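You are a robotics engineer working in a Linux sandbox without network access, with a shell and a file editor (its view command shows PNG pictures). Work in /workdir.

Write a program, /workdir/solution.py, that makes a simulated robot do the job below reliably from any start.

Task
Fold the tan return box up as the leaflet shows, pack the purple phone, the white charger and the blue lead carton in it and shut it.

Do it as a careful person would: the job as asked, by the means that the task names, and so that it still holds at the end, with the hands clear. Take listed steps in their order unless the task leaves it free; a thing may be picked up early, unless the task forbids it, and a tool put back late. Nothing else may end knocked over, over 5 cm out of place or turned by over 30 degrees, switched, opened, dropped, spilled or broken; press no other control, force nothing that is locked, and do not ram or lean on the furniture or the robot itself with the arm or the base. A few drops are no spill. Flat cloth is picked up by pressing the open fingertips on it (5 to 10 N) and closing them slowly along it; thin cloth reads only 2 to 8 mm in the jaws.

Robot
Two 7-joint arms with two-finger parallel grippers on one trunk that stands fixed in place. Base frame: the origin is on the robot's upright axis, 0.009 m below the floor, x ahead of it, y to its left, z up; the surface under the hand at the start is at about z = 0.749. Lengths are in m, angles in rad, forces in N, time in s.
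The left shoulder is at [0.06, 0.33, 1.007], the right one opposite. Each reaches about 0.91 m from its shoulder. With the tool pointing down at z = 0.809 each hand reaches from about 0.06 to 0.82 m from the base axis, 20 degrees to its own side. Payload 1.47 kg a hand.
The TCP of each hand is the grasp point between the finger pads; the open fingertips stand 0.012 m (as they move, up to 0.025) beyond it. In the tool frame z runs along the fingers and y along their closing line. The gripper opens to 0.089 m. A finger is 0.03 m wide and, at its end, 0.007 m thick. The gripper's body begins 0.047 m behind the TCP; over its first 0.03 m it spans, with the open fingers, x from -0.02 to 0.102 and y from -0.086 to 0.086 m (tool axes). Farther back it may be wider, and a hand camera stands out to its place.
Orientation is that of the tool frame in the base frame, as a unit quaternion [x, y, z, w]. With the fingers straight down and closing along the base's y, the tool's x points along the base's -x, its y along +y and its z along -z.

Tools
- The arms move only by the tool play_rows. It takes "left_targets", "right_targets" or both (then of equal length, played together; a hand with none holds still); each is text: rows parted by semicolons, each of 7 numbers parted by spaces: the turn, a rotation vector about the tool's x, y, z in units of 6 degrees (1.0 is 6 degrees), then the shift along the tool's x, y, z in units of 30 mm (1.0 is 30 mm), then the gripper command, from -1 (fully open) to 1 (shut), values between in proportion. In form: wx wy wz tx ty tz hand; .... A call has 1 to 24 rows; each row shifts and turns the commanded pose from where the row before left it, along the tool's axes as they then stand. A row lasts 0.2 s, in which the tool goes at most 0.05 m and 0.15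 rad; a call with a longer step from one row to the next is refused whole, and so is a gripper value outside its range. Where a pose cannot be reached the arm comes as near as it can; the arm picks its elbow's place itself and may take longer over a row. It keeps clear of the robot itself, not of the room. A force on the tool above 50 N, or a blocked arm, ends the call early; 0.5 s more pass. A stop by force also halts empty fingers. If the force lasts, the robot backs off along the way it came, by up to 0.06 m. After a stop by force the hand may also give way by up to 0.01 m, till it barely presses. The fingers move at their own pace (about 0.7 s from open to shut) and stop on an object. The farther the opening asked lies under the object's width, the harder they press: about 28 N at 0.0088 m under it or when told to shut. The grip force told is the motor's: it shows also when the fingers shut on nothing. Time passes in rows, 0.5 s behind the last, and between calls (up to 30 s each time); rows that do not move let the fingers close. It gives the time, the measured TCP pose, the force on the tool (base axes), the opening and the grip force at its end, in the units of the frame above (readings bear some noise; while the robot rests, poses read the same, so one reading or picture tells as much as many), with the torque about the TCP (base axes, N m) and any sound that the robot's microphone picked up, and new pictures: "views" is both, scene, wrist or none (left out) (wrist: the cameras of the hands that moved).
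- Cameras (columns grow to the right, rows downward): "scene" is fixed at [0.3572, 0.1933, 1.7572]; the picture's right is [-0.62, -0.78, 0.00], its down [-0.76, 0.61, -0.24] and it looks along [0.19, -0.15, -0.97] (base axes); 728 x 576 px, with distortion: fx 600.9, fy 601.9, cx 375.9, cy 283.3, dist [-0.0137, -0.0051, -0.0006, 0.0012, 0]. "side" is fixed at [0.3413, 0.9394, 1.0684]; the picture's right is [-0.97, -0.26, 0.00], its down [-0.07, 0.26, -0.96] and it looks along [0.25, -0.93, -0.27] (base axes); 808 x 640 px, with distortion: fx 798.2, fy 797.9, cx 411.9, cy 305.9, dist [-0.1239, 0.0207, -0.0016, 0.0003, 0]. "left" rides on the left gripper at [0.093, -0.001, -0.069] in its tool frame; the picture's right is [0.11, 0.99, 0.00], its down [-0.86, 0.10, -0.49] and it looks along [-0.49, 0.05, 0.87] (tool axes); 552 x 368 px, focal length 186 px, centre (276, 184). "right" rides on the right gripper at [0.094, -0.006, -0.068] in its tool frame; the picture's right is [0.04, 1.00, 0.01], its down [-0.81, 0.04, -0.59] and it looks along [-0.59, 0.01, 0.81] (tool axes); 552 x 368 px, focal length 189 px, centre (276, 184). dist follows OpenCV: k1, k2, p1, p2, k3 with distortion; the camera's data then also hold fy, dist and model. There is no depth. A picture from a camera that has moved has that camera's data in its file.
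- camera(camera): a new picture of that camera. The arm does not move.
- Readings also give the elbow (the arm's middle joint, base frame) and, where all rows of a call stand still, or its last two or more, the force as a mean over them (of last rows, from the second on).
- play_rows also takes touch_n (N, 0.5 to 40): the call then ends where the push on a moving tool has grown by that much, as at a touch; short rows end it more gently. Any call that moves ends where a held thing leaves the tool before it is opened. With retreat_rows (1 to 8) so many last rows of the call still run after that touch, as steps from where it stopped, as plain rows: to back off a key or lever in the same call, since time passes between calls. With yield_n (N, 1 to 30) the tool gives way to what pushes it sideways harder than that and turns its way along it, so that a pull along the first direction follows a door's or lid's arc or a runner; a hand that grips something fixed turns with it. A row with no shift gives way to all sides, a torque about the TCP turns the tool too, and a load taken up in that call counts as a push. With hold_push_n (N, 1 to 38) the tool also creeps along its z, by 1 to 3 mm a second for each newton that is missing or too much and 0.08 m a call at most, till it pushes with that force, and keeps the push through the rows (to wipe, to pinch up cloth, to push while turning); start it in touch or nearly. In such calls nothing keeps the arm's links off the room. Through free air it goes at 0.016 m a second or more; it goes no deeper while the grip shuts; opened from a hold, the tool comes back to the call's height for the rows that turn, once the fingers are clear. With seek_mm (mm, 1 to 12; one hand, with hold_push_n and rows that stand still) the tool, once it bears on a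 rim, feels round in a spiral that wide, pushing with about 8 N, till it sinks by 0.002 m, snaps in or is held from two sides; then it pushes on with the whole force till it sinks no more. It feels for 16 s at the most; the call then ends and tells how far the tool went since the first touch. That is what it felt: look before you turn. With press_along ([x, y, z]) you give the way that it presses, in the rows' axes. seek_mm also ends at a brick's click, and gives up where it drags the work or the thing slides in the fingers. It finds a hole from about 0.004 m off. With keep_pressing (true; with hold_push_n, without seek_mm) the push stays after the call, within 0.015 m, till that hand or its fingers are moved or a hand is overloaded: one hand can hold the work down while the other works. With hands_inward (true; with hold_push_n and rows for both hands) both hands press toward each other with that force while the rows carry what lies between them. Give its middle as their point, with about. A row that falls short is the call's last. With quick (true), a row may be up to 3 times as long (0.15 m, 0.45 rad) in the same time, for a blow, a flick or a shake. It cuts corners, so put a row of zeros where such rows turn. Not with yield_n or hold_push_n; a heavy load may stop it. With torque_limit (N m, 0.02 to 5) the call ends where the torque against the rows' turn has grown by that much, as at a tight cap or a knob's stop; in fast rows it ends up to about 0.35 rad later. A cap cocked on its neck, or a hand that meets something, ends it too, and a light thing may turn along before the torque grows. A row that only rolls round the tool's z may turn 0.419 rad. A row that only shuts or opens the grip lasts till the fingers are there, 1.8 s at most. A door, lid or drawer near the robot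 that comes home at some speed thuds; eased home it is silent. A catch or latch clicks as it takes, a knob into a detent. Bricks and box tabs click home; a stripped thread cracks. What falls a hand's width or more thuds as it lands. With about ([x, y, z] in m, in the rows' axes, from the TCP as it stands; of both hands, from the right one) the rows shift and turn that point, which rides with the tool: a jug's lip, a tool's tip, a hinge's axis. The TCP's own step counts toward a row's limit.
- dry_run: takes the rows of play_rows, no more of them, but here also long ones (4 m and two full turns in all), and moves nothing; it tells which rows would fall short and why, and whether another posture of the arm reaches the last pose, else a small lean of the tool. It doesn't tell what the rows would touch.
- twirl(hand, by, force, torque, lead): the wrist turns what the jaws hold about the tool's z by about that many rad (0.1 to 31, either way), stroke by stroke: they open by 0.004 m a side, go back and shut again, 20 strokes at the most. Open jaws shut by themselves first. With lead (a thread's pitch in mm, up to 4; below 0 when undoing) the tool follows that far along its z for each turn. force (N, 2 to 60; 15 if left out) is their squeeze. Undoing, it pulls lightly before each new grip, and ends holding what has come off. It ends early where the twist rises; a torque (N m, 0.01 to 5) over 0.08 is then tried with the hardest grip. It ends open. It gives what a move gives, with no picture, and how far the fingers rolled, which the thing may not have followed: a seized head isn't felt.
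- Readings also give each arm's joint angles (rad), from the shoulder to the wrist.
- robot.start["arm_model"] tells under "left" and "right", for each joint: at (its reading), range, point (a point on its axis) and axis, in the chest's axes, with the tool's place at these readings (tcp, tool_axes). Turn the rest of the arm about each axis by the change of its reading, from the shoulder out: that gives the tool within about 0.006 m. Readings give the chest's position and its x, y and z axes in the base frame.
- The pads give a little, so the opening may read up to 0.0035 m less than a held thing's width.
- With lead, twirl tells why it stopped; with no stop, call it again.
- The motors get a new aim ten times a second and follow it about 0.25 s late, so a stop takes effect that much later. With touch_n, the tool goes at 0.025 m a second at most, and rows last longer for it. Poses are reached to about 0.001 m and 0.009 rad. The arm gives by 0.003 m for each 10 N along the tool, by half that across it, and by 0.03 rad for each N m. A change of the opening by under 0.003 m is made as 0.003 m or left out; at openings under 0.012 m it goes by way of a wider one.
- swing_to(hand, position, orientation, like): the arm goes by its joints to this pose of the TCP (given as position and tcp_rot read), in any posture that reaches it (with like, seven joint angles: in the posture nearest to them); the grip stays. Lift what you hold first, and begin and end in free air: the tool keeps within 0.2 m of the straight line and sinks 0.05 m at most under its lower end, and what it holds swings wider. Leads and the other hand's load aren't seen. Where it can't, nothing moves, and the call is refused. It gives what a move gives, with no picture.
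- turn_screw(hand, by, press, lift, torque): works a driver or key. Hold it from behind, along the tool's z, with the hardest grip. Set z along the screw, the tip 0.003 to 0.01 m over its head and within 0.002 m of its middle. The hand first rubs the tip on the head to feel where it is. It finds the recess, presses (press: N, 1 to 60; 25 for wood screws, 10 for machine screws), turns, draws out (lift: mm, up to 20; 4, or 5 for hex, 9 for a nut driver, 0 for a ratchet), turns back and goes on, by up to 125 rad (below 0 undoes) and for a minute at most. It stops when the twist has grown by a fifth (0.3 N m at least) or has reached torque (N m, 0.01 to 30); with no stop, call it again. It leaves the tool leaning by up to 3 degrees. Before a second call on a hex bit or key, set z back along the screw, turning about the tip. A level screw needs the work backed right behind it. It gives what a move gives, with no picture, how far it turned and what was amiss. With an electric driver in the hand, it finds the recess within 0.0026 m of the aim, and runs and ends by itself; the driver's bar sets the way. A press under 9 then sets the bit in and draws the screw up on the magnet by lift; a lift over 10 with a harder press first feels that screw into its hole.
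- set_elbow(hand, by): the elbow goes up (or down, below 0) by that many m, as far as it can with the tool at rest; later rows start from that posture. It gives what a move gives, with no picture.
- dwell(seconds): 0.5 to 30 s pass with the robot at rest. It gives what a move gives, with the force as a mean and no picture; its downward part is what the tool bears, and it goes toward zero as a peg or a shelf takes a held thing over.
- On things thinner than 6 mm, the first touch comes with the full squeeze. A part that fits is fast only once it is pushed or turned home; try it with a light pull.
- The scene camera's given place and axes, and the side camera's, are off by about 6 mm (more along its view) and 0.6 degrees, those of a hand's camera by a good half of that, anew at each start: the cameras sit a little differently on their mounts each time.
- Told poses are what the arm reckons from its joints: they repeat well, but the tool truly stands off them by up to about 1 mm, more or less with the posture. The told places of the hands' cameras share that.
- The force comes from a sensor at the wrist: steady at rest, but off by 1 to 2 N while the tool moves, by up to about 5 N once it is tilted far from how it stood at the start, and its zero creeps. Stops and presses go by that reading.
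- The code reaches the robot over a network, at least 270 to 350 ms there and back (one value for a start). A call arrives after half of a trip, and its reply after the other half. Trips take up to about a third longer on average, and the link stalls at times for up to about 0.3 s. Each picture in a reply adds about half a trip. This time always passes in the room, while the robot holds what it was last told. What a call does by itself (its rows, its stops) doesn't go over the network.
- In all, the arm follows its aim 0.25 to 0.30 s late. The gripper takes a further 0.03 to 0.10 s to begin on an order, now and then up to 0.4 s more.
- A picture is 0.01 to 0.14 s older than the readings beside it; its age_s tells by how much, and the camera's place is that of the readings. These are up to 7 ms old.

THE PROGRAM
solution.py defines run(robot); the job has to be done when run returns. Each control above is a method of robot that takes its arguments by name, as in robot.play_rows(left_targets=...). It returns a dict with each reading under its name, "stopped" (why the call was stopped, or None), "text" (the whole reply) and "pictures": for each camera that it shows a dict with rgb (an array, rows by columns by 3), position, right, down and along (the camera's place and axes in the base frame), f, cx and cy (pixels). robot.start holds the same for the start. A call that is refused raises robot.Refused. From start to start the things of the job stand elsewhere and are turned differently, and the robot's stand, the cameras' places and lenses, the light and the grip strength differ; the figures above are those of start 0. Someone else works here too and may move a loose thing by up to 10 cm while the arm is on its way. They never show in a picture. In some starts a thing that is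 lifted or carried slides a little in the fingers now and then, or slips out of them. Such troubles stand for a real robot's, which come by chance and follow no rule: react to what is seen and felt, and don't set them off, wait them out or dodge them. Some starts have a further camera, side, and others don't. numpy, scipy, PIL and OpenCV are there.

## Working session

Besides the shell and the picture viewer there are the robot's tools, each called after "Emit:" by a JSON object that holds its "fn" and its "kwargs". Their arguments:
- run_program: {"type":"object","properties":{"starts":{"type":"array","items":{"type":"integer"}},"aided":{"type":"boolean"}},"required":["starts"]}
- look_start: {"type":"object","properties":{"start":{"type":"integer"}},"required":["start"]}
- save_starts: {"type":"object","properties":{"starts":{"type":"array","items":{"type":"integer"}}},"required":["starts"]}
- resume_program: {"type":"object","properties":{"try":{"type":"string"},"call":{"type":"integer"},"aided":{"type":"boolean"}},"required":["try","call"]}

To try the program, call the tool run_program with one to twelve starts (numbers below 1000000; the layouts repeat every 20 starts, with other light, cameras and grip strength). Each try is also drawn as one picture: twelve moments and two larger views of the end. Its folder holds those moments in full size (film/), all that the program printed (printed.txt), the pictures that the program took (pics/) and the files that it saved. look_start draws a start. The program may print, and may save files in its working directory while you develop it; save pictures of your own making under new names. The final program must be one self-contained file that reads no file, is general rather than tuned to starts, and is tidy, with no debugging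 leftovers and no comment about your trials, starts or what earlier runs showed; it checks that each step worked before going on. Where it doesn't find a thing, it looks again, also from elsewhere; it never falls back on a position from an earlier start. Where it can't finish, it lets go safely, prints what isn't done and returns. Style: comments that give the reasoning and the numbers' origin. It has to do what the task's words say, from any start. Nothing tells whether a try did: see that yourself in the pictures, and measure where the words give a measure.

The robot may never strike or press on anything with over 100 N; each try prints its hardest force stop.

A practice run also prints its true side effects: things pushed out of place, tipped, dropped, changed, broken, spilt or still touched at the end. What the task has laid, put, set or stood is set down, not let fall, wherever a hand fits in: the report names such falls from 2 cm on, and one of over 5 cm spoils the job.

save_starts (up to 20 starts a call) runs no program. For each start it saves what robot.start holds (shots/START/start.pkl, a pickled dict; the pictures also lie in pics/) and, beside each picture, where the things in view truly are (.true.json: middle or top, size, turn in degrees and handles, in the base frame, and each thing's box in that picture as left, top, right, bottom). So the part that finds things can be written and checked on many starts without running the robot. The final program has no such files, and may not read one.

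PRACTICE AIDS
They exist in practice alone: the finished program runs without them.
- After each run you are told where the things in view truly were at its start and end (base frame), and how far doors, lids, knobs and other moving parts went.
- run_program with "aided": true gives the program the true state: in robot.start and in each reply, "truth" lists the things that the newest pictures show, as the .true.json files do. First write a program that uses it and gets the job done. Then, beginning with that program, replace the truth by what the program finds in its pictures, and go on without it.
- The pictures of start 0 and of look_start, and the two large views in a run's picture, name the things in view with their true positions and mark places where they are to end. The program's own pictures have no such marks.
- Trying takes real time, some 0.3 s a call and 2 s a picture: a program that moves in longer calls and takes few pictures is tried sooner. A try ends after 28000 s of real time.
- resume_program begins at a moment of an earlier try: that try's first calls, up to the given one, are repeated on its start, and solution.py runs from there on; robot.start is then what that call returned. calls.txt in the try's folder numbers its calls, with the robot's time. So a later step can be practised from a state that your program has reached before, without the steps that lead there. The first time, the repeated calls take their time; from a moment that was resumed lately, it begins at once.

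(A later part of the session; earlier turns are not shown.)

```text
truly, parts that move: tan return box left back ear turns from 90 (shut) to 0 (open) degrees: 0 at the start, -74.1 to 139.4 on the way, 89.1 at the end; tan return box left side turns from 90 (shut) to 0 (open) degrees: 0 at the start, 0 to 159.2 on the way, 88.8 at the end; tan return box back wall turns from 90 (shut) to 0 (open) degrees: -0 at the start, -0.1 to 90.7 on the way, 86.5 at the end; tan return box left lid wing turns from 90 (shut) to 0 (open) degrees: 0 at the start, -0.5 to 162.1 on the way, 93.9 at the end; tan return box left front ear turns from 90 (shut) to 0 (open) degrees: 0 at the start, -74.2 to 148.7 on the way, 89.4 at the end; tan return box lid turns from 90 (shut) to 0 (open) degrees: 0 at the start, 0 to 92.6 on the way, 92.5 at the end; tan return box front wall turns from 90 (shut) to 0 (open) degrees: -0 at the start, -0 to 90.7 on the way, 89.2 at the end; tan return box wall top turns from 90 (shut) to 0 (open) degrees: -0 at the start, -0.1 to 98.3 on the way, 86.5 at the end
  at call 367
Trying to pack the carton: stopped in row 5 (right hand): the held thing left the tool; the commanded pose is now the measured one.
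The box is folded, packed and shut.
time 918.8 calls 428

start 151: the program ran to its end; ended at 871 s after 399 calls; force stops 0; side effects: none; picture: runs/082_start151/film.png
truly, at the start (base frame, m): tan return box middle [0.473, 0.206, 0.745], turned 13.0 degrees; purple phone middle [0.617, -0.159, 0.779], turned 81.0 degrees; tan return box inside top [0.472, 0.208, 0.746], turned 13.0 degrees; white charger middle [0.684, -0.137, 0.761], turned 49.0 degrees; blue lead carton middle [0.765, -0.123, 0.759], turned 51.0 degrees; tan return box front wall middle [0.493, 0.115, 0.745], turned to -0.0 degrees (shut 90.0, open 0.0); tan return box back wall middle [0.452, 0.297, 0.745], turned to -0.0 degrees (shut 90.0, open 0.0); tan return box left side middle [0.362, 0.181, 0.745], turned to 0.0 degrees (shut 90.0, open 0.0); tan return box wall top middle [0.498, 0.093, 0.745], turned to 0.0 degrees (shut 90.0, open 0.0); tan return box right side middle [0.583, 0.23, 0.745], turned to 0.0 degrees (shut 90.0, open 0.0); tan return box inner wall middle [0.502, 0.072, 0.745], turned to 0.0 degrees (shut 90.0, open 0.0); tan return box left front ear middle [0.383, 0.089, 0.745], turned to 0.0 degrees (shut 90.0, open 0.0); tan return box left back ear middle [0.342, 0.272, 0.745], turned to 0.0 degrees (shut 90.0, open 0.0); tan return box right front ear middle [0.603, 0.138, 0.745], turned to 0.0 degrees (shut 90.0, open 0.0); tan return box right back ear middle [0.563, 0.321, 0.745], turned to 0.0 degrees (shut 90.0, open 0.0); tan return box lid middle [0.433, 0.383, 0.745], turned to 0.0 degrees (shut 90.0, open 0.0)
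truly, at the end (base frame, m): tan return box middle [0.439, 0.121, 0.745], turned 15.0 degrees; purple phone middle [0.449, 0.089, 0.751], turned 105.0 degrees; tan return box inside top [0.439, 0.123, 0.746], turned 15.0 degrees; white charger middle [0.474, 0.167, 0.758], turned 15.0 degrees; blue lead carton middle [0.396, 0.148, 0.756], turned 16.0 degrees; tan return box wall top middle [0.458, 0.052, 0.783], turned to 88.3 degrees (shut 90.0, open 0.0); tan return box front wall middle [0.458, 0.049, 0.764], turned to 89.2 degrees (shut 90.0, open 0.0); tan return box lid flap middle [0.455, 0.061, 0.77], turned to 86.3 degrees (shut 90.0, open 0.0); tan return box inner wall middle [0.457, 0.056, 0.765], turned to 90.6 degrees (shut 90.0, open 0.0); tan return box left front ear middle [0.389, 0.035, 0.764], turned to 89.4 degrees (shut 90.0, open 0.0); tan return box right front ear middle [0.526, 0.071, 0.764], turned to 89.4 degrees (shut 90.0, open 0.0); tan return box lid middle [0.438, 0.128, 0.784], turned to 92.6 degrees (shut 90.0, open 0.0); tan return box left lid wing middle [0.354, 0.104, 0.77], turned to 101.1 degrees (shut 90.0, open 0.0); tan return box right lid wing middle [0.524, 0.148, 0.77], turned to 95.1 degrees (shut 90.0, open 0.0); tan return box left side middle [0.348, 0.097, 0.764], turned to 88.8 degrees (shut 90.0, open 0.0); tan return box right side middle [0.531, 0.145, 0.764], turned to 88.8 degrees (shut 90.0, open 0.0)
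truly, parts that move: tan return box front wall turns from 90 (shut) to 0 (open) degrees: -0 at the start, -0 to 90.8 on the way, 89.2 at the end; tan return box back wall turns from 90 (shut) to 0 (open) degrees: -0 at the start, -0.1 to 90.7 on the way, 86.6 at the end; tan return box left side turns from 90 (shut) to 0 (open) degrees: 0 at the start, 0 to 159.2 on the way, 88.8 at the end; tan return box wall top turns from 90 (shut) to 0 (open) degrees: 0 at the start, -0.1 to 98.5 on the way, 88.3 at the end; tan return box right side turns from 90 (shut) to 0 (open) degrees: 0 at the start, 0 to 159.4 on the way, 88.8 at the end; tan return box inner wall turns from 90 (shut) to 0 (open) degrees: 0 at the start, 0 to 106.9 on the way, 90.6 at the end; tan return box left front ear turns from 90 (shut) to 0 (open) degrees: 0 at the start, -74 to 148.5 on the way, 89.4 at the end; tan return box left back ear turns from 90 (shut) to 0 (open) degrees: 0 at the start, -73.9 to 143.8 on the way, 89.2 at the end
The box is folded, packed and shut.
time 869.7 calls 399

start 152: the program ran to its end; ended at 893 s after 412 calls; force stops 0; side effects: none; picture: runs/082_start152/film.png
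truly, at the start (base frame, m): tan return box middle [0.647, 0.252, 0.737], turned 10.0 degrees; purple phone middle [0.765, -0.201, 0.771], turned -128.0 degrees; tan return box inside top [0.647, 0.253, 0.738], turned 10.0 degrees; white charger middle [0.68, -0.215, 0.753], turned 19.0 degrees; blue lead carton middle [0.594, -0.19, 0.751], turned 27.0 degrees; red job board middle [0.674, -0.187, 0.749], turned -88.0 degrees; tan return box left side middle [0.536, 0.232, 0.737], turned to 0.0 degrees (shut 90.0, open 0.0); tan return box left front ear middle [0.552, 0.139, 0.737], turned to 0.0 degrees (shut 90.0, open 0.0); tan return box left back ear middle [0.52, 0.323, 0.737], turned to 0.0 degrees (shut 90.0, open 0.0); tan return box left lid wing middle [0.513, 0.415, 0.737], turned to 0.0 degrees (shut 90.0, open 0.0); tan return box front wall middle [0.663, 0.16, 0.737], turned to -0.0 degrees (shut 90.0, open 0.0); tan return box back wall middle [0.631, 0.344, 0.737], turned to -0.0 degrees (shut 90.0, open 0.0); tan return box wall top middle [0.667, 0.138, 0.737], turned to -0.0 degrees (shut 90.0, open 0.0); tan return box inner wall middle [0.671, 0.116, 0.737], turned to 0.0 degrees (shut 90.0, open 0.0)
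truly, at the end (base frame, m): tan return box middle [0.56, 0.051, 0.737], turned 3.0 degrees; purple phone middle [0.561, 0.016, 0.743], turned 93.0 degrees; tan return box inside top [0.559, 0.053, 0.738], turned 3.0 degrees; white charger middle [0.601, 0.087, 0.75], turned 4.0 degrees; blue lead carton middle [0.524, 0.089, 0.748], turned 3.0 degrees; tan return box wall top middle [0.563, -0.02, 0.775], turned to 87.0 degrees (shut 90.0, open 0.0); tan return box front wall middle [0.563, -0.023, 0.756], turned to 89.2 degrees (shut 90.0, open 0.0); tan return box lid flap middle [0.563, -0.012, 0.762], turned to 86.4 degrees (shut 90.0, open 0.0); tan return box inner wall middle [0.563, -0.016, 0.757], turned to 92.0 degrees (shut 90.0, open 0.0); tan return box right front ear middle [0.634, -0.016, 0.756], turned to 89.4 degrees (shut 90.0, open 0.0); tan return box left front ear middle [0.492, -0.023, 0.756], turned to 89.4 degrees (shut 90.0, open 0.0); tan return box lid middle [0.559, 0.058, 0.776], turned to 92.5 degrees (shut 90.0, open 0.0); red job board middle [0.674, -0.187, 0.749], turned -88.0 degrees; tan return box left lid wing middle [0.472, 0.051, 0.762], turned to 97.9 degrees (shut 90.0, open 0.0); tan return box right lid wing middle [0.647, 0.06, 0.762], turned to 95.2 degrees (shut 90.0, open 0.0); tan return box right side middle [0.654, 0.056, 0.756], turned to 88.8 degrees (shut 90.0, open 0.0)
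truly, parts that move: tan return box left side turns from 90 (shut) to 0 (open) degrees: 0 at the start, 0 to 159.3 on the way, 88.8 at the end; tan return box left front ear turns from 90 (shut) to 0 (open) degrees: 0 at the start, -74.3 to 149.2 on the way, 89.4 at the end; tan return box left back ear turns from 90 (shut) to 0 (open) degrees: 0 at the start, -74.3 to 150.2 on the way, 89.2 at the end; tan return box left lid wing turns from 90 (shut) to 0 (open) degrees: 0 at the start, 0 to 168.6 on the way, 97.9 at the end; tan return box front wall turns from 90 (shut) to 0 (open) degrees: -0 at the start, -0 to 90.7 on the way, 89.2 at the end; tan return box back wall turns from 90 (shut) to 0 (open) degrees: -0 at the start, -0.1 to 90.7 on the way, 86.6 at the end; tan return box wall top turns from 90 (shut) to 0 (open) degrees: -0 at the start, -0 to 98.1 on the way, 87 at the end; tan return box inner wall turns from 90 (shut) to 0 (open) degrees: 0 at the start, 0 to 107.4 on the way, 92 at the end
The box is folded, packed and shut.
time 892.0 calls 412

start 153: the program ran to its end; ended at 1004 s after 442 calls; force stops 0; side effects: none; picture: runs/082_start153/film.png
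truly, at the start (base frame, m): tan return box middle [0.521, 0.131, 0.732], turned 22.0 degrees; purple phone middle [0.524, -0.191, 0.768], turned -147.0 degrees; tan return box inside top [0.52, 0.132, 0.734], turned 22.0 degrees; white charger middle [0.492, -0.239, 0.748], turned 144.0 degrees; blue lead carton middle [0.47, -0.318, 0.746], turned 1.0 degrees; red job board middle [0.504, -0.26, 0.745], turned -12.0 degrees; tan return box left side middle [0.416, 0.088, 0.732], turned to 0.0 degrees (shut 90.0, open 0.0); tan return box left back ear middle [0.382, 0.174, 0.732], turned to 0.0 degrees (shut 90.0, open 0.0); tan return box back wall middle [0.486, 0.217, 0.732], turned to -0.0 degrees (shut 90.0, open 0.0); tan return box left front ear middle [0.452, 0.001, 0.732], turned to 0.0 degrees (shut 90.0, open 0.0); tan return box front wall middle [0.556, 0.044, 0.732], turned to -0.0 degrees (shut 90.0, open 0.0); tan return box left lid wing middle [0.356, 0.262, 0.732], turned to 0.0 degrees (shut 90.0, open 0.0); tan return box lid middle [0.453, 0.299, 0.732], turned to 0.0 degrees (shut 90.0, open 0.0); tan return box wall top middle [0.564, 0.023, 0.732], turned to -0.0 degrees (shut 90.0, open 0.0); tan return box right side middle [0.626, 0.173, 0.732], turned to 0.0 degrees (shut 90.0, open 0.0); tan return box inner wall middle [0.572, 0.003, 0.732], turned to 0.0 degrees (shut 90.0, open 0.0)
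truly, at the end (base frame, m): tan return box middle [0.462, 0.046, 0.732], turned -6.0 degrees; purple phone middle [0.458, 0.012, 0.738], turned 84.0 degrees; tan return box inside top [0.462, 0.047, 0.734], turned -6.0 degrees; white charger middle [0.51, 0.076, 0.744], turned 174.0 degrees; blue lead carton middle [0.433, 0.087, 0.743], turned -6.0 degrees; tan return box wall top middle [0.454, -0.025, 0.771], turned to 81.1 degrees (shut 90.0, open 0.0); tan return box front wall middle [0.454, -0.028, 0.751], turned to 89.3 degrees (shut 90.0, open 0.0); tan return box lid flap middle [0.455, -0.017, 0.758], turned to 86.3 degrees (shut 90.0, open 0.0); tan return box inner wall middle [0.454, -0.021, 0.753], turned to 97.8 degrees (shut 90.0, open 0.0); tan return box left front ear middle [0.384, -0.017, 0.752], turned to 89.5 degrees (shut 90.0, open 0.0); tan return box right front ear middle [0.525, -0.032, 0.752], turned to 89.5 degrees (shut 90.0, open 0.0); tan return box lid middle [0.462, 0.053, 0.771], turned to 92.4 degrees (shut 90.0, open 0.0); tan return box left lid wing middle [0.375, 0.059, 0.757], turned to 97.8 degrees (shut 90.0, open 0.0); tan return box right lid wing middle [0.55, 0.041, 0.757], turned to 95.1 degrees (shut 90.0, open 0.0); tan return box left side middle [0.368, 0.056, 0.751], turned to 88.8 degrees (shut 90.0, open 0.0); tan return box right side middle [0.555, 0.036, 0.751], turned to 88.8 degrees (shut 90.0, open 0.0)
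truly, parts that move: tan return box left side turns from 90 (shut) to 0 (open) degrees: 0 at the start, 0 to 158.4 on the way, 88.8 at the end; tan return box left back ear turns from 90 (shut) to 0 (open) degrees: 0 at the start, -71.6 to 149.5 on the way, 89.1 at the end; tan return box back wall turns from 90 (shut) to 0 (open) degrees: -0 at the start, -0.1 to 90.7 on the way, 86.5 at the end; tan return box left front ear turns from 90 (shut) to 0 (open) degrees: 0 at the start, -71.6 to 149.2 on the way, 89.5 at the end; tan return box front wall turns from 90 (shut) to 0 (open) degrees: -0 at the start, -0 to 90.7 on the way, 89.3 at the end; tan return box left lid wing turns from 90 (shut) to 0 (open) degrees: 0 at the start, -0.3 to 167.7 on the way, 97.8 at the end; tan return box lid turns from 90 (shut) to 0 (open) degrees: 0 at the start, -1.6 to 92.6 on the way, 92.4 at the end; tan return box wall top turns from 90 (shut) to 0 (open) degrees: -0 at the start, -0.1 to 98.3 on the way, 81.1 at the end
  at call 411
Trying to shut the box: the lid doesn't stay shut.
The box is folded, packed and shut.
time 1002.2 calls 442

start 154: the program ran to its end; ended at 701 s after 318 calls; force stops 0; side effects: none; picture: runs/082_start154/film.png
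truly, at the start (base frame, m): tan return box middle [0.616, -0.061, 0.743], turned 27.0 degrees; purple phone middle [0.506, -0.399, 0.775], turned -155.0 degrees; tan return box inside top [0.616, -0.059, 0.745], turned 27.0 degrees; white charger middle [0.545, -0.356, 0.759], turned 102.0 degrees; blue lead carton middle [0.647, -0.344, 0.756], turned 66.0 degrees; tan return box left lid wing middle [0.441, 0.056, 0.743], turned to 0.0 degrees (shut 90.0, open 0.0); tan return box left back ear middle [0.474, -0.029, 0.743], turned to 0.0 degrees (shut 90.0, open 0.0); tan return box lid middle [0.535, 0.101, 0.743], turned to -0.0 degrees (shut 90.0, open 0.0); tan return box back wall middle [0.574, 0.022, 0.743], turned to -0.0 degrees (shut 90.0, open 0.0); tan return box lid flap middle [0.497, 0.175, 0.743], turned to 0.0 degrees (shut 90.0, open 0.0); tan return box left side middle [0.515, -0.112, 0.743], turned to 0.0 degrees (shut 90.0, open 0.0); tan return box right lid wing middle [0.626, 0.15, 0.743], turned to 0.0 degrees (shut 90.0, open 0.0); red job board middle [0.57, -0.365, 0.754], turned 112.0 degrees; tan return box right back ear middle [0.675, 0.072, 0.743], turned to 0.0 degrees (shut 90.0, open 0.0); tan return box left front ear middle [0.558, -0.196, 0.743], turned to 0.0 degrees (shut 90.0, open 0.0); tan return box right side middle [0.717, -0.01, 0.743], turned to 0.0 degrees (shut 90.0, open 0.0)
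truly, at the end (base frame, m): tan return box middle [0.544, 0.057, 0.743], turned -11.0 degrees; purple phone middle [0.506, -0.399, 0.775], turned -155.0 degrees; tan return box inside top [0.544, 0.058, 0.745], turned -11.0 degrees; white charger middle [0.545, -0.356, 0.759], turned 102.0 degrees; blue lead carton middle [0.647, -0.344, 0.756], turned 66.0 degrees; tan return box lid flap middle [0.588, 0.275, 0.863], turned to 0.0 degrees (shut 90.0, open 0.0); tan return box lid middle [0.575, 0.211, 0.81], turned to -0.0 degrees (shut 90.0, open 0.0); tan return box left lid wing middle [0.488, 0.222, 0.823], turned to 98.7 degrees (shut 90.0, open 0.0); tan return box wall top middle [0.53, -0.013, 0.781], turned to 89.3 degrees (shut 90.0, open 0.0); tan return box right lid wing middle [0.66, 0.187, 0.823], turned to 95.1 degrees (shut 90.0, open 0.0); tan return box front wall middle [0.529, -0.016, 0.762], turned to 89.2 degrees (shut 90.0, open 0.0); tan return box inner wall middle [0.531, -0.009, 0.763], turned to 89.6 degrees (shut 90.0, open 0.0); tan return box left front ear middle [0.461, 0.001, 0.763], turned to 89.5 degrees (shut 90.0, open 0.0); tan return box right front ear middle [0.6, -0.027, 0.763], turned to 89.5 degrees (shut 90.0, open 0.0); tan return box back wall middle [0.562, 0.144, 0.755], turned to 38.9 degrees (shut 90.0, open 0.0); tan return box left side middle [0.452, 0.075, 0.762], turned to 88.8 degrees (shut 90.0, open 0.0)
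truly, parts that move: tan return box left lid wing turns from 90 (shut) to 0 (open) degrees: 0 at the start, -0.2 to 169.3 on the way, 98.7 at the end; tan return box left back ear turns from 90 (shut) to 0 (open) degrees: 0 at the start, -75.7 to 143.1 on the way, 83.6 at the end; tan return box lid turns from 90 (shut) to 0 (open) degrees: -0 at the start, -2.8 to 8.5 on the way, -0 at the end; tan return box back wall turns from 90 (shut) to 0 (open) degrees: -0 at the start, -0.1 to 89.1 on the way, 38.9 at the end; tan return box lid flap turns from 90 (shut) to 0 (open) degrees: 0 at the start, -23.3 to 57.1 on the way, 0 at the end; tan return box left side turns from 90 (shut) to 0 (open) degrees: 0 at the start, 0 to 159.7 on the way, 88.8 at the end; tan return box right lid wing turns from 90 (shut) to 0 (open) degrees: 0 at the start, -0.1 to 161.8 on the way, 95.1 at the end; tan return box right back ear turns from 90 (shut) to 0 (open) degrees: 0 at the start, -75.2 to 151.3 on the way, 85.7 at the end
  at call 270
Trying to fold the lid's left wing: the fingers missed the left wing.
  at call 285
Trying to fold the lid's left wing: the fingers missed the left wing.
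  at call 300
Trying to fold the lid's left wing: the fingers missed the left wing.
  at call 315
Trying to fold the lid's left wing: the fingers missed the left wing.
Not done: fold the lid's left wing; fold the lid's flap; pack the phone; pack the charger; pack the carton; shut the box.
time 701.0 calls 318

start 155: the program ran to its end; ended at 979 s after 460 calls; force stops 1, the hardest at 50 N; side effects: return box hangs over the edge; picture: runs/082_start155/film.png
truly, at the start (base frame, m): tan return box middle [0.597, -0.111, 0.745], turned -1.0 degrees; purple phone middle [0.69, -0.451, 0.776], turned -52.0 degrees; tan return box inside top [0.597, -0.109, 0.746], turned -1.0 degrees; white charger middle [0.615, -0.429, 0.759], turned -116.0 degrees; blue lead carton middle [0.546, -0.404, 0.758], turned 17.0 degrees; tan return box left back ear middle [0.487, -0.016, 0.745], turned to 0.0 degrees (shut 90.0, open 0.0); tan return box left lid wing middle [0.498, 0.076, 0.745], turned to 0.0 degrees (shut 90.0, open 0.0); tan return box left side middle [0.484, -0.108, 0.745], turned to 0.0 degrees (shut 90.0, open 0.0); tan return box back wall middle [0.599, -0.017, 0.745], turned to -0.0 degrees (shut 90.0, open 0.0); tan return box lid middle [0.601, 0.071, 0.745], turned to -0.0 degrees (shut 90.0, open 0.0); tan return box left front ear middle [0.482, -0.202, 0.745], turned to 0.0 degrees (shut 90.0, open 0.0); tan return box lid flap middle [0.603, 0.154, 0.745], turned to 0.0 degrees (shut 90.0, open 0.0); tan return box front wall middle [0.595, -0.204, 0.745], turned to -0.0 degrees (shut 90.0, open 0.0); tan return box right back ear middle [0.712, -0.021, 0.745], turned to 0.0 degrees (shut 90.0, open 0.0); tan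 return box right lid wing middle [0.705, 0.071, 0.745], turned to 0.0 degrees (shut 90.0, open 0.0); tan return box wall top middle [0.595, -0.226, 0.745], turned to -0.0 degrees (shut 90.0, open 0.0)
truly, at the end (base frame, m): tan return box middle [0.59, 0.095, 0.745], turned -9.0 degrees; purple phone middle [0.587, 0.064, 0.75], turned 81.0 degrees; tan return box inside top [0.59, 0.097, 0.746], turned -9.0 degrees; white charger middle [0.64, 0.126, 0.757], turned 171.0 degrees; blue lead carton middle [0.561, 0.141, 0.755], turned -9.0 degrees; tan return box wall top middle [0.579, 0.025, 0.783], turned to 88.0 degrees (shut 90.0, open 0.0); tan return box front wall middle [0.579, 0.021, 0.764], turned to 89.2 degrees (shut 90.0, open 0.0); tan return box lid flap middle [0.58, 0.033, 0.768], turned to 85.9 degrees (shut 90.0, open 0.0); tan return box inner wall middle [0.58, 0.028, 0.764], turned to 90.9 degrees (shut 90.0, open 0.0); tan return box left front ear middle [0.509, 0.035, 0.764], turned to 89.5 degrees (shut 90.0, open 0.0); tan return box right front ear middle [0.649, 0.014, 0.764], turned to 89.5 degrees (shut 90.0, open 0.0); tan return box lid middle [0.591, 0.102, 0.783], turned to 93.1 degrees (shut 90.0, open 0.0); tan return box left lid wing middle [0.503, 0.112, 0.769], turned to 96.3 degrees (shut 90.0, open 0.0); tan return box right lid wing middle [0.678, 0.087, 0.769], turned to 94.9 degrees (shut 90.0, open 0.0); tan return box left side middle [0.496, 0.109, 0.764], turned to 88.9 degrees (shut 90.0, open 0.0); tan return box right side middle [0.683, 0.081, 0.764], turned to 88.9 degrees (shut 90.0, open 0.0)
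truly, parts that move: tan return box left back ear turns from 90 (shut) to 0 (open) degrees: 0 at the start, -73.3 to 150.5 on the way, 89.2 at the end; tan return box left lid wing turns from 90 (shut) to 0 (open) degrees: 0 at the start, -0.9 to 166.9 on the way, 96.3 at the end; tan return box left side turns from 90 (shut) to 0 (open) degrees: 0 at the start, 0 to 159 on the way, 88.9 at the end; tan return box back wall turns from 90 (shut) to 0 (open) degrees: -0 at the start, -0.1 to 90.7 on the way, 86.6 at the end; tan return box lid turns from 90 (shut) to 0 (open) degrees: -0 at the start, -1.1 to 93.1 on the way, 93.1 at the end; tan return box left front ear turns from 90 (shut) to 0 (open) degrees: 0 at the start, -73.4 to 151 on the way, 89.5 at the end; tan return box lid flap turns from 90 (shut) to 0 (open) degrees: 0 at the start, -23.6 to 100.8 on the way, 85.9 at the end; tan return box front wall turns from 90 (shut) to 0 (open) degrees: -0 at the start, -0 to 90.7 on the way, 89.2 at the end
  at call 22
Trying to slide the box within reach: stopped in row 4 (left hand): the force on the tool passed its limit at 50 N (the readings are from after the stop); the commanded pose is now the measured one.
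Trying to slide the box within reach: the box isn't seen where it was.
  at call 288
Trying to fold the lid's left wing: the fingers missed the left wing.
  at call 303
Trying to fold the lid's left wing: the fingers missed the left wing.
The box is folded, packed and shut.
time 977.6 calls 460

start 157: the program ran to its end; ended at 881 s after 400 calls; force stops 0; side effects: none; picture: runs/082_start157/film.png
truly, at the start (base frame, m): tan return box middle [0.573, 0.078, 0.732], turned 9.0 degrees; purple phone middle [0.71, -0.219, 0.764], turned 51.0 degrees; tan return box inside top [0.573, 0.08, 0.734], turned 9.0 degrees; white charger middle [0.69, -0.302, 0.747], turned 80.0 degrees; blue lead carton middle [0.652, -0.396, 0.745], turned 177.0 degrees; tan return box left back ear middle [0.448, 0.153, 0.732], turned to 0.0 degrees (shut 90.0, open 0.0); tan return box left side middle [0.461, 0.061, 0.732], turned to 0.0 degrees (shut 90.0, open 0.0); tan return box back wall middle [0.559, 0.17, 0.732], turned to -0.0 degrees (shut 90.0, open 0.0); tan return box left lid wing middle [0.443, 0.244, 0.732], turned to 0.0 degrees (shut 90.0, open 0.0); tan return box left front ear middle [0.476, -0.032, 0.732], turned to 0.0 degrees (shut 90.0, open 0.0); tan return box lid middle [0.546, 0.257, 0.732], turned to -0.0 degrees (shut 90.0, open 0.0); tan return box front wall middle [0.587, -0.014, 0.732], turned to -0.0 degrees (shut 90.0, open 0.0); tan return box wall top middle [0.591, -0.036, 0.732], turned to -0.0 degrees (shut 90.0, open 0.0); tan return box inner wall middle [0.594, -0.058, 0.732], turned to 0.0 degrees (shut 90.0, open 0.0); tan return box right back ear middle [0.671, 0.186, 0.732], turned to 0.0 degrees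 (shut 90.0, open 0.0); tan return box lid flap middle [0.534, 0.34, 0.732], turned to 0.0 degrees (shut 90.0, open 0.0)
truly, at the end (base frame, m): tan return box middle [0.522, 0.019, 0.732], turned -3.0 degrees; purple phone middle [0.519, -0.018, 0.738], turned 87.0 degrees; tan return box inside top [0.522, 0.021, 0.734], turned -3.0 degrees; white charger middle [0.569, 0.054, 0.744], turned -3.0 degrees; blue lead carton middle [0.491, 0.059, 0.742], turned 177.0 degrees; tan return box wall top middle [0.518, -0.052, 0.77], turned to 88.8 degrees (shut 90.0, open 0.0); tan return box front wall middle [0.518, -0.055, 0.751], turned to 89.2 degrees (shut 90.0, open 0.0); tan return box lid flap middle [0.519, -0.043, 0.757], turned to 86.1 degrees (shut 90.0, open 0.0); tan return box inner wall middle [0.519, -0.048, 0.752], turned to 90.2 degrees (shut 90.0, open 0.0); tan return box left front ear middle [0.448, -0.048, 0.751], turned to 89.5 degrees (shut 90.0, open 0.0); tan return box right front ear middle [0.589, -0.055, 0.752], turned to 89.5 degrees (shut 90.0, open 0.0); tan return box lid middle [0.523, 0.027, 0.771], turned to 92.8 degrees (shut 90.0, open 0.0); tan return box left lid wing middle [0.434, 0.029, 0.757], turned to 93.9 degrees (shut 90.0, open 0.0); tan return box right lid wing middle [0.61, 0.019, 0.757], turned to 96.3 degrees (shut 90.0, open 0.0); tan return box left side middle [0.428, 0.024, 0.751], turned to 89.2 degrees (shut 90.0, open 0.0); tan return box right side middle [0.617, 0.014, 0.751], turned to 88.9 degrees (shut 90.0, open 0.0)
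truly, parts that move: tan return box left back ear turns from 90 (shut) to 0 (open) degrees: 0 at the start, -75 to 149.5 on the way, 89.2 at the end; tan return box left side turns from 90 (shut) to 0 (open) degrees: 0 at the start, 0 to 159.5 on the way, 89.2 at the end; tan return box back wall turns from 90 (shut) to 0 (open) degrees: -0 at the start, -0.1 to 90.7 on the way, 86.6 at the end; tan return box left lid wing turns from 90 (shut) to 0 (open) degrees: 0 at the start, 0 to 161.4 on the way, 93.9 at the end; tan return box left front ear turns from 90 (shut) to 0 (open) degrees: 0 at the start, -75.1 to 148.5 on the way, 89.5 at the end; tan return box lid turns from 90 (shut) to 0 (open) degrees: -0 at the start, -0.5 to 92.9 on the way, 92.8 at the end; tan return box front wall turns from 90 (shut) to 0 (open) degrees: -0 at the start, -0 to 90.7 on the way, 89.2 at the end; tan return box wall top turns from 90 (shut) to 0 (open) degrees: -0 at the start, -0 to 98.4 on the way, 88.8 at the end
The box is folded, packed and shut.
time 879.9 calls 400

start 158: the program ran to its end; ended at 878 s after 411 calls; force stops 0; side effects: none; picture: runs/082_start158/film.png
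truly, at the start (base frame, m): tan return box middle [0.558, 0.144, 0.734], turned 57.0 degrees; purple phone middle [0.501, -0.134, 0.766], turned 160.0 degrees; tan return box inside top [0.557, 0.145, 0.736], turned 57.0 degrees; white charger middle [0.564, -0.197, 0.75], turned 18.0 degrees; blue lead carton middle [0.655, -0.21, 0.747], turned -112.0 degrees; tan return box left lid wing middle [0.348, 0.156, 0.734], turned to 0.0 degrees (shut 90.0, open 0.0); tan return box left back ear middle [0.42, 0.099, 0.734], turned to 0.0 degrees (shut 90.0, open 0.0); red job board middle [0.577, -0.179, 0.745], turned 59.0 degrees; tan return box lid middle [0.406, 0.242, 0.734], turned to 0.0 degrees (shut 90.0, open 0.0); tan return box back wall middle [0.48, 0.194, 0.734], turned to -0.0 degrees (shut 90.0, open 0.0); tan return box left side middle [0.497, 0.049, 0.734], turned to 0.0 degrees (shut 90.0, open 0.0); tan return box lid flap middle [0.335, 0.287, 0.734], turned to 0.0 degrees (shut 90.0, open 0.0); tan return box left front ear middle [0.577, -0.002, 0.734], turned to 0.0 degrees (shut 90.0, open 0.0); tan return box right lid wing middle [0.459, 0.33, 0.734], turned to 0.0 degrees (shut 90.0, open 0.0); tan return box right back ear middle [0.541, 0.289, 0.734], turned to 0.0 degrees (shut 90.0, open 0.0); tan return box front wall middle [0.637, 0.094, 0.734], turned to -0.0 degrees (shut 90.0, open 0.0)
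truly, at the end (base frame, m): tan return box middle [0.484, 0.096, 0.734], turned 12.0 degrees; purple phone middle [0.492, 0.063, 0.74], turned 102.0 degrees; tan return box inside top [0.483, 0.098, 0.736], turned 12.0 degrees; white charger middle [0.521, 0.141, 0.748], turned 12.0 degrees; blue lead carton middle [0.442, 0.128, 0.744], turned -168.0 degrees; tan return box wall top middle [0.499, 0.026, 0.773], turned to 88.6 degrees (shut 90.0, open 0.0); tan return box front wall middle [0.499, 0.023, 0.754], turned to 89.2 degrees (shut 90.0, open 0.0); tan return box lid flap middle [0.497, 0.034, 0.758], turned to 85.9 degrees (shut 90.0, open 0.0); tan return box inner wall middle [0.498, 0.03, 0.754], turned to 90.3 degrees (shut 90.0, open 0.0); tan return box left front ear middle [0.429, 0.012, 0.754], turned to 89.5 degrees (shut 90.0, open 0.0); tan return box right front ear middle [0.568, 0.041, 0.754], turned to 89.5 degrees (shut 90.0, open 0.0); tan return box lid middle [0.482, 0.103, 0.773], turned to 93.1 degrees (shut 90.0, open 0.0); red job board middle [0.577, -0.179, 0.745], turned 59.0 degrees; tan return box left lid wing middle [0.396, 0.082, 0.759], turned to 94.4 degrees (shut 90.0, open 0.0); tan return box right lid wing middle [0.57, 0.119, 0.759], turned to 93.1 degrees (shut 90.0, open 0.0); tan return box left side middle [0.391, 0.076, 0.754], turned to 89.0 degrees (shut 90.0, open 0.0)
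truly, parts that move: tan return box left lid wing turns from 90 (shut) to 0 (open) degrees: 0 at the start, -0.1 to 163.5 on the way, 94.4 at the end; tan return box left back ear turns from 90 (shut) to 0 (open) degrees: 0 at the start, -72.8 to 149.9 on the way, 89.2 at the end; tan return box lid turns from 90 (shut) to 0 (open) degrees: 0 at the start, -0.8 to 93.1 on the way, 93.1 at the end; tan return box back wall turns from 90 (shut) to 0 (open) degrees: -0 at the start, -0.1 to 90.7 on the way, 86.6 at the end; tan return box left side turns from 90 (shut) to 0 (open) degrees: 0 at the start, 0 to 158.8 on the way, 89 at the end; tan return box lid flap turns from 90 (shut) to 0 (open) degrees: 0 at the start, -19.7 to 101.8 on the way, 85.9 at the end; tan return box left front ear turns from 90 (shut) to 0 (open) degrees: 0 at the start, -72.8 to 150.6 on the way, 89.5 at the end; tan return box right lid wing turns from 90 (shut) to 0 (open) degrees: 0 at the start, 0 to 160.3 on the way, 93.1 at the end
The box is folded, packed and shut.
time 876.6 calls 411
```

```bash
cd /workdir && for s in 154 155; do echo "#### $s"; ./t 82.$s "wing|flap" | grep -a -E 'look|=====|TROUBLE' | cut -c1-150; done; echo; grep -a -v '^   grasp' runs/082_start155/trace.txt | sed -n '1,48p' | cut -c1-190
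```

```text
#### 154
===== fold the lid's right wing
   look err [-0.3  0.2] 0.00 BW=43(41.6) LID=0(-0.5)
   look err [ 0.4 -0.2] -0.04 BW=43(41.5) LID=0(-0.5) RW=0(0.2)
   look err [-0.2 -0.4] -0.10 BW=42(40.8) LID=0(-0.1) RW=95(144.1)
===== fold the lid's left wing
   look err [-1.9  0.1] -0.34 BW=42(40.8) LID=0(-0.1) LW=0(0.2)
   look err [-2.5  0.9] -0.77 BW=40(38.9) LID=0(0.0) LW=39(146.7)
!!!!! TROUBLE the fingers missed the left wing
   look err [0.1 0.1] 0.16 BW=42(38.9) LID=0(-0.0) LW=102(98.7)
   look err [-1.5  0.2] -0.03 BW=42(38.9) LID=0(-0.0) LW=102(98.7)
   look err [-2.5  0.7] -0.74 BW=39(38.9) LID=0(-0.0) LW=40(98.7)
!!!!! TROUBLE the fingers missed the left wing
   look err [ 0.  -0.2] 0.05 BW=41(38.9) LID=0(-0.0) LW=101(98.7)
   look err [-1.4  0.1] -0.09 BW=42(38.9) LID=0(-0.0) LW=102(98.7)
   look err [-2.6  0.9] -0.56 BW=40(38.9) LID=0(-0.0) LW=39(98.7)
!!!!! TROUBLE the fingers missed the left wing
   look err [-0.2 -0.4] 0.04 BW=41(38.9) LID=0(-0.0) LW=101(98.7)
   look err [-1.6  0. ] -0.20 BW=42(38.9) LID=0(-0.0) LW=103(98.7)
   look err [-2.3  0.8] -0.51 BW=40(38.9) LID=0(-0.0) LW=39(98.7)
!!!!! TROUBLE the fingers missed the left wing
#### 155
===== fold the lid's right wing
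   look err [0.5 0.3] 0.24 BW=43(42.4) LID=0(-0.5)
   look err [0.5 1.2] 0.03 BW=44(42.2) LID=0(-0.5) RW=0(0.1)
   look err [-1.1 -0.6] -0.13 BW=39(40.2) LID=0(-0.1) RW=94(146.1)
===== fold the lid's left wing
   look err [-0.4 -0.2] -0.14 BW=41(40.2) LID=0(-0.1) LW=-1(-0.0)
   look err [-1.3 -0.3] 0.03 BW=39(39.2) LID=0(-0.0) LW=36(147.0)
!!!!! TROUBLE the fingers missed the left wing
   look err [-0.4  0.4] 0.16 BW=40(39.2) LID=0(-0.1) LW=98(97.1)
   look err [-1.4  0.4] -0.03 BW=41(39.2) LID=0(-0.1) LW=99(97.1)
   look err [-0.3 -0. ] 0.05 BW=40(39.2) LID=0(-0.1) LW=36(97.1)
!!!!! TROUBLE the fingers missed the left wing
   look err [-0.2  0.4] 0.16 BW=40(39.2) LID=0(-0.1) LW=98(97.1)
   look err [-0.8  0.3] 0.05 BW=40(39.2) LID=0(-0.1) LW=99(97.1)
   look err [-0.9  0.1] -0.15 BW=39(39.2) LID=0(-0.1) LW=100(97.1)
===== fold the lid's flap
   look err [-0.8  0.4] 0.10 BW=41(39.2) LID=0(-0.1)
   look err [-0.4  1. ] -0.07 BW=40(39.2) LID=0(-0.1) F=-1(-0.3)
   look err [0.1 0.4] 0.03 BW=43(42.6) LID=0(0.5) F=54(53.6)

===== find the box
[1] 1s survey<att L:463.0,-2.3,1049.1 F0.0,0.1,0.0 g88.7/0 R:379.3,-452.8,1072.6 F-0.1,0.1,0.1 g88.7/0 |  | box 597.0,-111.0 -1
[5] 5s survey<att L:-132.1,220.4,303.7 F0.3,0.2,0.0 g88.7/0 r:-215.6,-347.6,327.6 F-0.4,0.0,0.0 g88.7/0 |  | box 2.0,-6.0 -1
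[6] 8s swing<survey<att l:-132.2,220.5,303.8 F0.0,0.3,0.0 g88.7/0 r:-0.1,-220.2,239.5 F0.2,0.0,-0.2 g88.7/0 |  | box 2.0,-6.0 -1
[7] 13s swing<survey<att l:0.1,120.1,240.1 F0.0,-0.1,0.0 g88.7/0 r:-0.1,-219.9,239.9 F0.2,0.0,-0.1 g88.7/0 |  | box 2.0,-6.0 -1
[8] 14s hover<survey<att L:-0.0,120.2,240.3 F0.2,-0.2,0.1 g88.7/0 r:-0.1,-219.9,239.9 F0.4,0.3,-0.2 g88.7/0 |  | box 2.0,-6.0 -1
[10] 16s hover<survey<att l:-0.0,120.2,240.3 F0.2,-0.1,0.1 g88.7/0 R:-0.1,-219.9,239.9 F0.3,-0.1,-0.2 g88.7/0 |  | box 2.0,-6.0 -1
[12] 19s hover<survey<att l:-0.0,120.1,240.3 F0.1,-0.2,0.1 g88.7/0 R:-0.1,-219.7,240.0 F0.0,0.2,-0.2 g88.7/0 |  | box 2.0,-6.0 -1
===== slide the box within reach
[14] 24s slide<att L:-0.1,150.1,150.5 F0.2,0.1,-0.1 g0.0/18 R:-0.7,-109.8,150.5 F0.0,-0.1,-0.1 g0.0/18 |  | box -2.2,-1.0 0
   look err [1.7 0.9] -0.12
[16] 27s feel<slide<att L:-0.2,150.3,19.8 F0.3,0.0,-0.2 g43.5/0 r:-0.3,-110.5,150.2 F-0.1,-0.2,0.0 g0.0/18 |  | box -2.0,-1.3 0
[17] 29s feel<slide<att L:0.3,150.0,7.6 F-0.4,0.2,0.8 g43.5/0 r:-0.3,-110.4,150.2 F-0.1,-0.0,-0.3 g0.0/18 |  | box -1.0,-1.3 0 stopped in row 6 (left hand): the force on the tool changed by 
[18] 30s feel<slide<att L:0.3,150.2,7.3 F1.4,-0.4,7.8 g43.9/1 r:-0.4,-110.5,150.3 F-0.1,-0.1,-0.2 g0.0/18 |  | box -1.0,-1.3 0
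[19] 32s feel<slide<att L:-1.1,150.1,69.0 F0.1,0.2,-0.4 g43.5/0 r:-0.2,-110.4,150.2 F-0.3,-0.1,-0.3 g0.0/18 |  | box -2.1,-0.3 0
[20] 33s slide<att L:-0.3,264.3,79.5 F-0.4,-0.2,-0.1 g0.0/19 R:-0.3,-134.7,80.0 F0.0,-0.4,-0.2 g0.0/18 |  | box -2.1,-0.3 0
[21] 39s slide<att L:27.4,486.8,1.9 F-0.8,-5.8,15.2 g0.0/18 R:-22.0,91.8,2.8 F0.1,-5.5,12.0 g0.0/16 |  | box 3.9,203.9 -5
[22] 41s slide<att L:29.7,522.2,0.1 F-0.0,0.9,1.4 g0.0/18 R:-23.7,126.0,3.1 F0.1,0.1,0.3 g0.0/18 |  | box 5.2,235.0 -6 stopped in row 4 (left hand): the force on the tool passed its limit at
!!!!! TROUBLE stopped in row 4 (left hand): the force on the tool passed its limit at 50 N (the readings are from after the stop); the commanded pose is now the measured one
[23] 42s withdraw<recover<att L:29.7,522.2,0.1 F-1.3,1.1,2.7 g0.0/18 R:-24.5,126.6,3.2 F0.0,-0.5,-0.2 g0.0/18 |  | box 5.2,235.0 -6
[24] 44s withdraw<recover<att L:10.2,521.8,128.3 F0.5,-0.2,-0.9 g0.0/18 R:-43.8,126.1,129.1 F0.0,-0.4,-0.5 g0.0/18 |  | box 5.2,234.0 -6
[25] 47s withdraw<recover<att L:-20.1,269.3,168.1 F0.3,0.3,0.1 g29.9/0 R:-20.7,-190.0,169.3 F0.1,-0.5,-0.2 g29.9/0 |  | box 5.2,234.0 -6
   look err [  16.1 -233.9] 5.10
   look err [-17.2 -86.3] -9.90
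[31] 52s withdraw<recover<att L:-30.9,114.3,167.0 F0.0,0.2,-0.1 g40.1/0 R:87.4,-329.0,168.9 F0.2,-0.4,-0.5 g40.1/0 |  | box 2.6,87.6 9
[32] 53s withdraw<recover<att L:-30.8,114.2,167.2 F-0.1,0.3,0.0 g40.1/0 R:87.4,-329.0,169.0 F-0.1,-0.4,-0.5 g40.1/0 |  | box 2.6,87.6 9
[33] 54s withdraw<recover<att L:-20.2,270.0,168.6 F-0.1,0.2,0.1 g29.9/0 R:-21.0,-190.7,168.9 F0.5,-0.5,-0.3 g29.9/0 |  | box 2.6,87.6 9
   look err [-17.2 -86.3] -9.90
   look err [1.3 0. ] -0.21
[39] 60s slide<recover<att L:-0.5,149.9,148.8 F0.0,0.0,-0.3 g0.0/18 R:-1.1,-110.4,149.3 F0.2,-0.4,-0.5 g0.0/18 |  | box -0.8,-0.4 -0
   look err [ 1.5 -0.1] -0.20
[41] 63s feel<slide<recover L:0.3,149.9,18.5 F-0.0,0.3,0.0 g43.5/0 r:-1.1,-110.6,149.6 F-0.1,-0.2,-0.2 g0.0/18 |  | box -1.0,-0.4 -0
[42] 65s feel<slide<recover L:-0.1,150.5,3.1 F-0.1,0.3,0.5 g43.5/0 r:-1.1,-110.5,149.5 F-0.2,-0.4,-0.4 g0.0/18 |  | box -1.0,-0.4 -0 stopped in row 7 (left hand): the force on the tool chang
[43] 66s feel<slide<recover L:0.2,150.4,2.8 F1.1,0.5,6.9 g43.9/0 r:-1.2,-110.6,149.6 F-0.3,-0.4,-0.5 g0.0/18 |  | box -1.0,-0.4 -0
[44] 69s feel<slide<recover L:-0.4,149.7,68.9 F0.0,0.0,-0.3 g43.5/0 r:-1.1,-110.5,149.6 F-0.2,-0.0,-0.2 g0.0/18 |  | box -2.0,-0.5 -0
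[45] 71s slide<recover<att L:0.2,262.7,80.1 F0.1,0.4,-0.5 g0.0/16 R:-0.3,-135.2,80.3 F-0.1,-0.2,-0.5 g0.0/18 |  | box -2.0,-0.5 -0
[46] 77s slide<recover<att L:-8.6,306.4,44.6 F0.2,0.2,-0.2 g0.0/16 R:-24.6,-91.8,43.9 F0.1,-0.4,-0.3 g0.0/18 |  | box -18.0,40.9 -2
[47] 78s slide<recover<att L:-8.5,307.1,83.5 F0.1,0.3,0.5 g0.0/16 R:-24.3,-90.7,83.4 F0.3,-0.3,0.4 g0.0/18 |  | box -18.0,40.9 -2
[48] 81s slide<recover<att L:-0.6,149.2,150.4 F0.0,0.5,-0.4 g0.0/16 R:0.0,-109.0,150.2 F-0.2,-0.1,-0.2 g0.0/18 |  | box 0.5,-2.7 -0
   look err [1.3 0.3] -0.15
[50] 82s slide<att L:-0.9,149.7,150.4 F0.1,0.4,0.0 g0.0/16 R:-0.1,-109.8,150.5 F0.1,-0.4,-0.2 g0.0/18 |  | box -1.1,-0.3 -0
   look err [1.1 0.4] -0.19
===== measure the table and the cameras
[52] 85s calibrate<att l:0.0,149.5,150.4 F-0.1,0.2,0.1 g0.0/16 R:-20.0,-289.5,201.2 F0.3,-0.6,0.1 g29.9/0 |  | box -1.0,-0.4 -0
[53] 86s hover<calibrate<att L:-0.4,239.3,171.0 F0.1,0.3,-0.2 g88.4/0 r:-20.1,-289.6,200.1 F0.0,-0.7,0.0 g29.9/0 |  | box -1.0,-0.4 -0
[55] 90s hover<calibrate<att L:-0.5,69.0,129.8 F-0.0,0.2,0.2 g88.4/0 r:-20.3,-289.7,200.2 F0.3,-0.4,-0.1 g29.9/0 |  | box -1.0,-0.4 -0
[57] 94s hover<calibrate<att L:0.1,-30.1,129.4 F0.1,-0.1,0.2 g88.4/0 r:-20.3,-289.7,200.2 F-0.1,-0.6,-0.4 g29.9/0 |  | box -1.0,-0.4 -0
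[59] 98s hover<calibrate<att L:0.2,69.4,109.7 F0.3,0.2,0.0 g88.4/0 r:-20.2,-289.6,200.2 F-0.1,-0.5,-0.1 g29.9/0 |  | box -1.0,-0.4 -0
```

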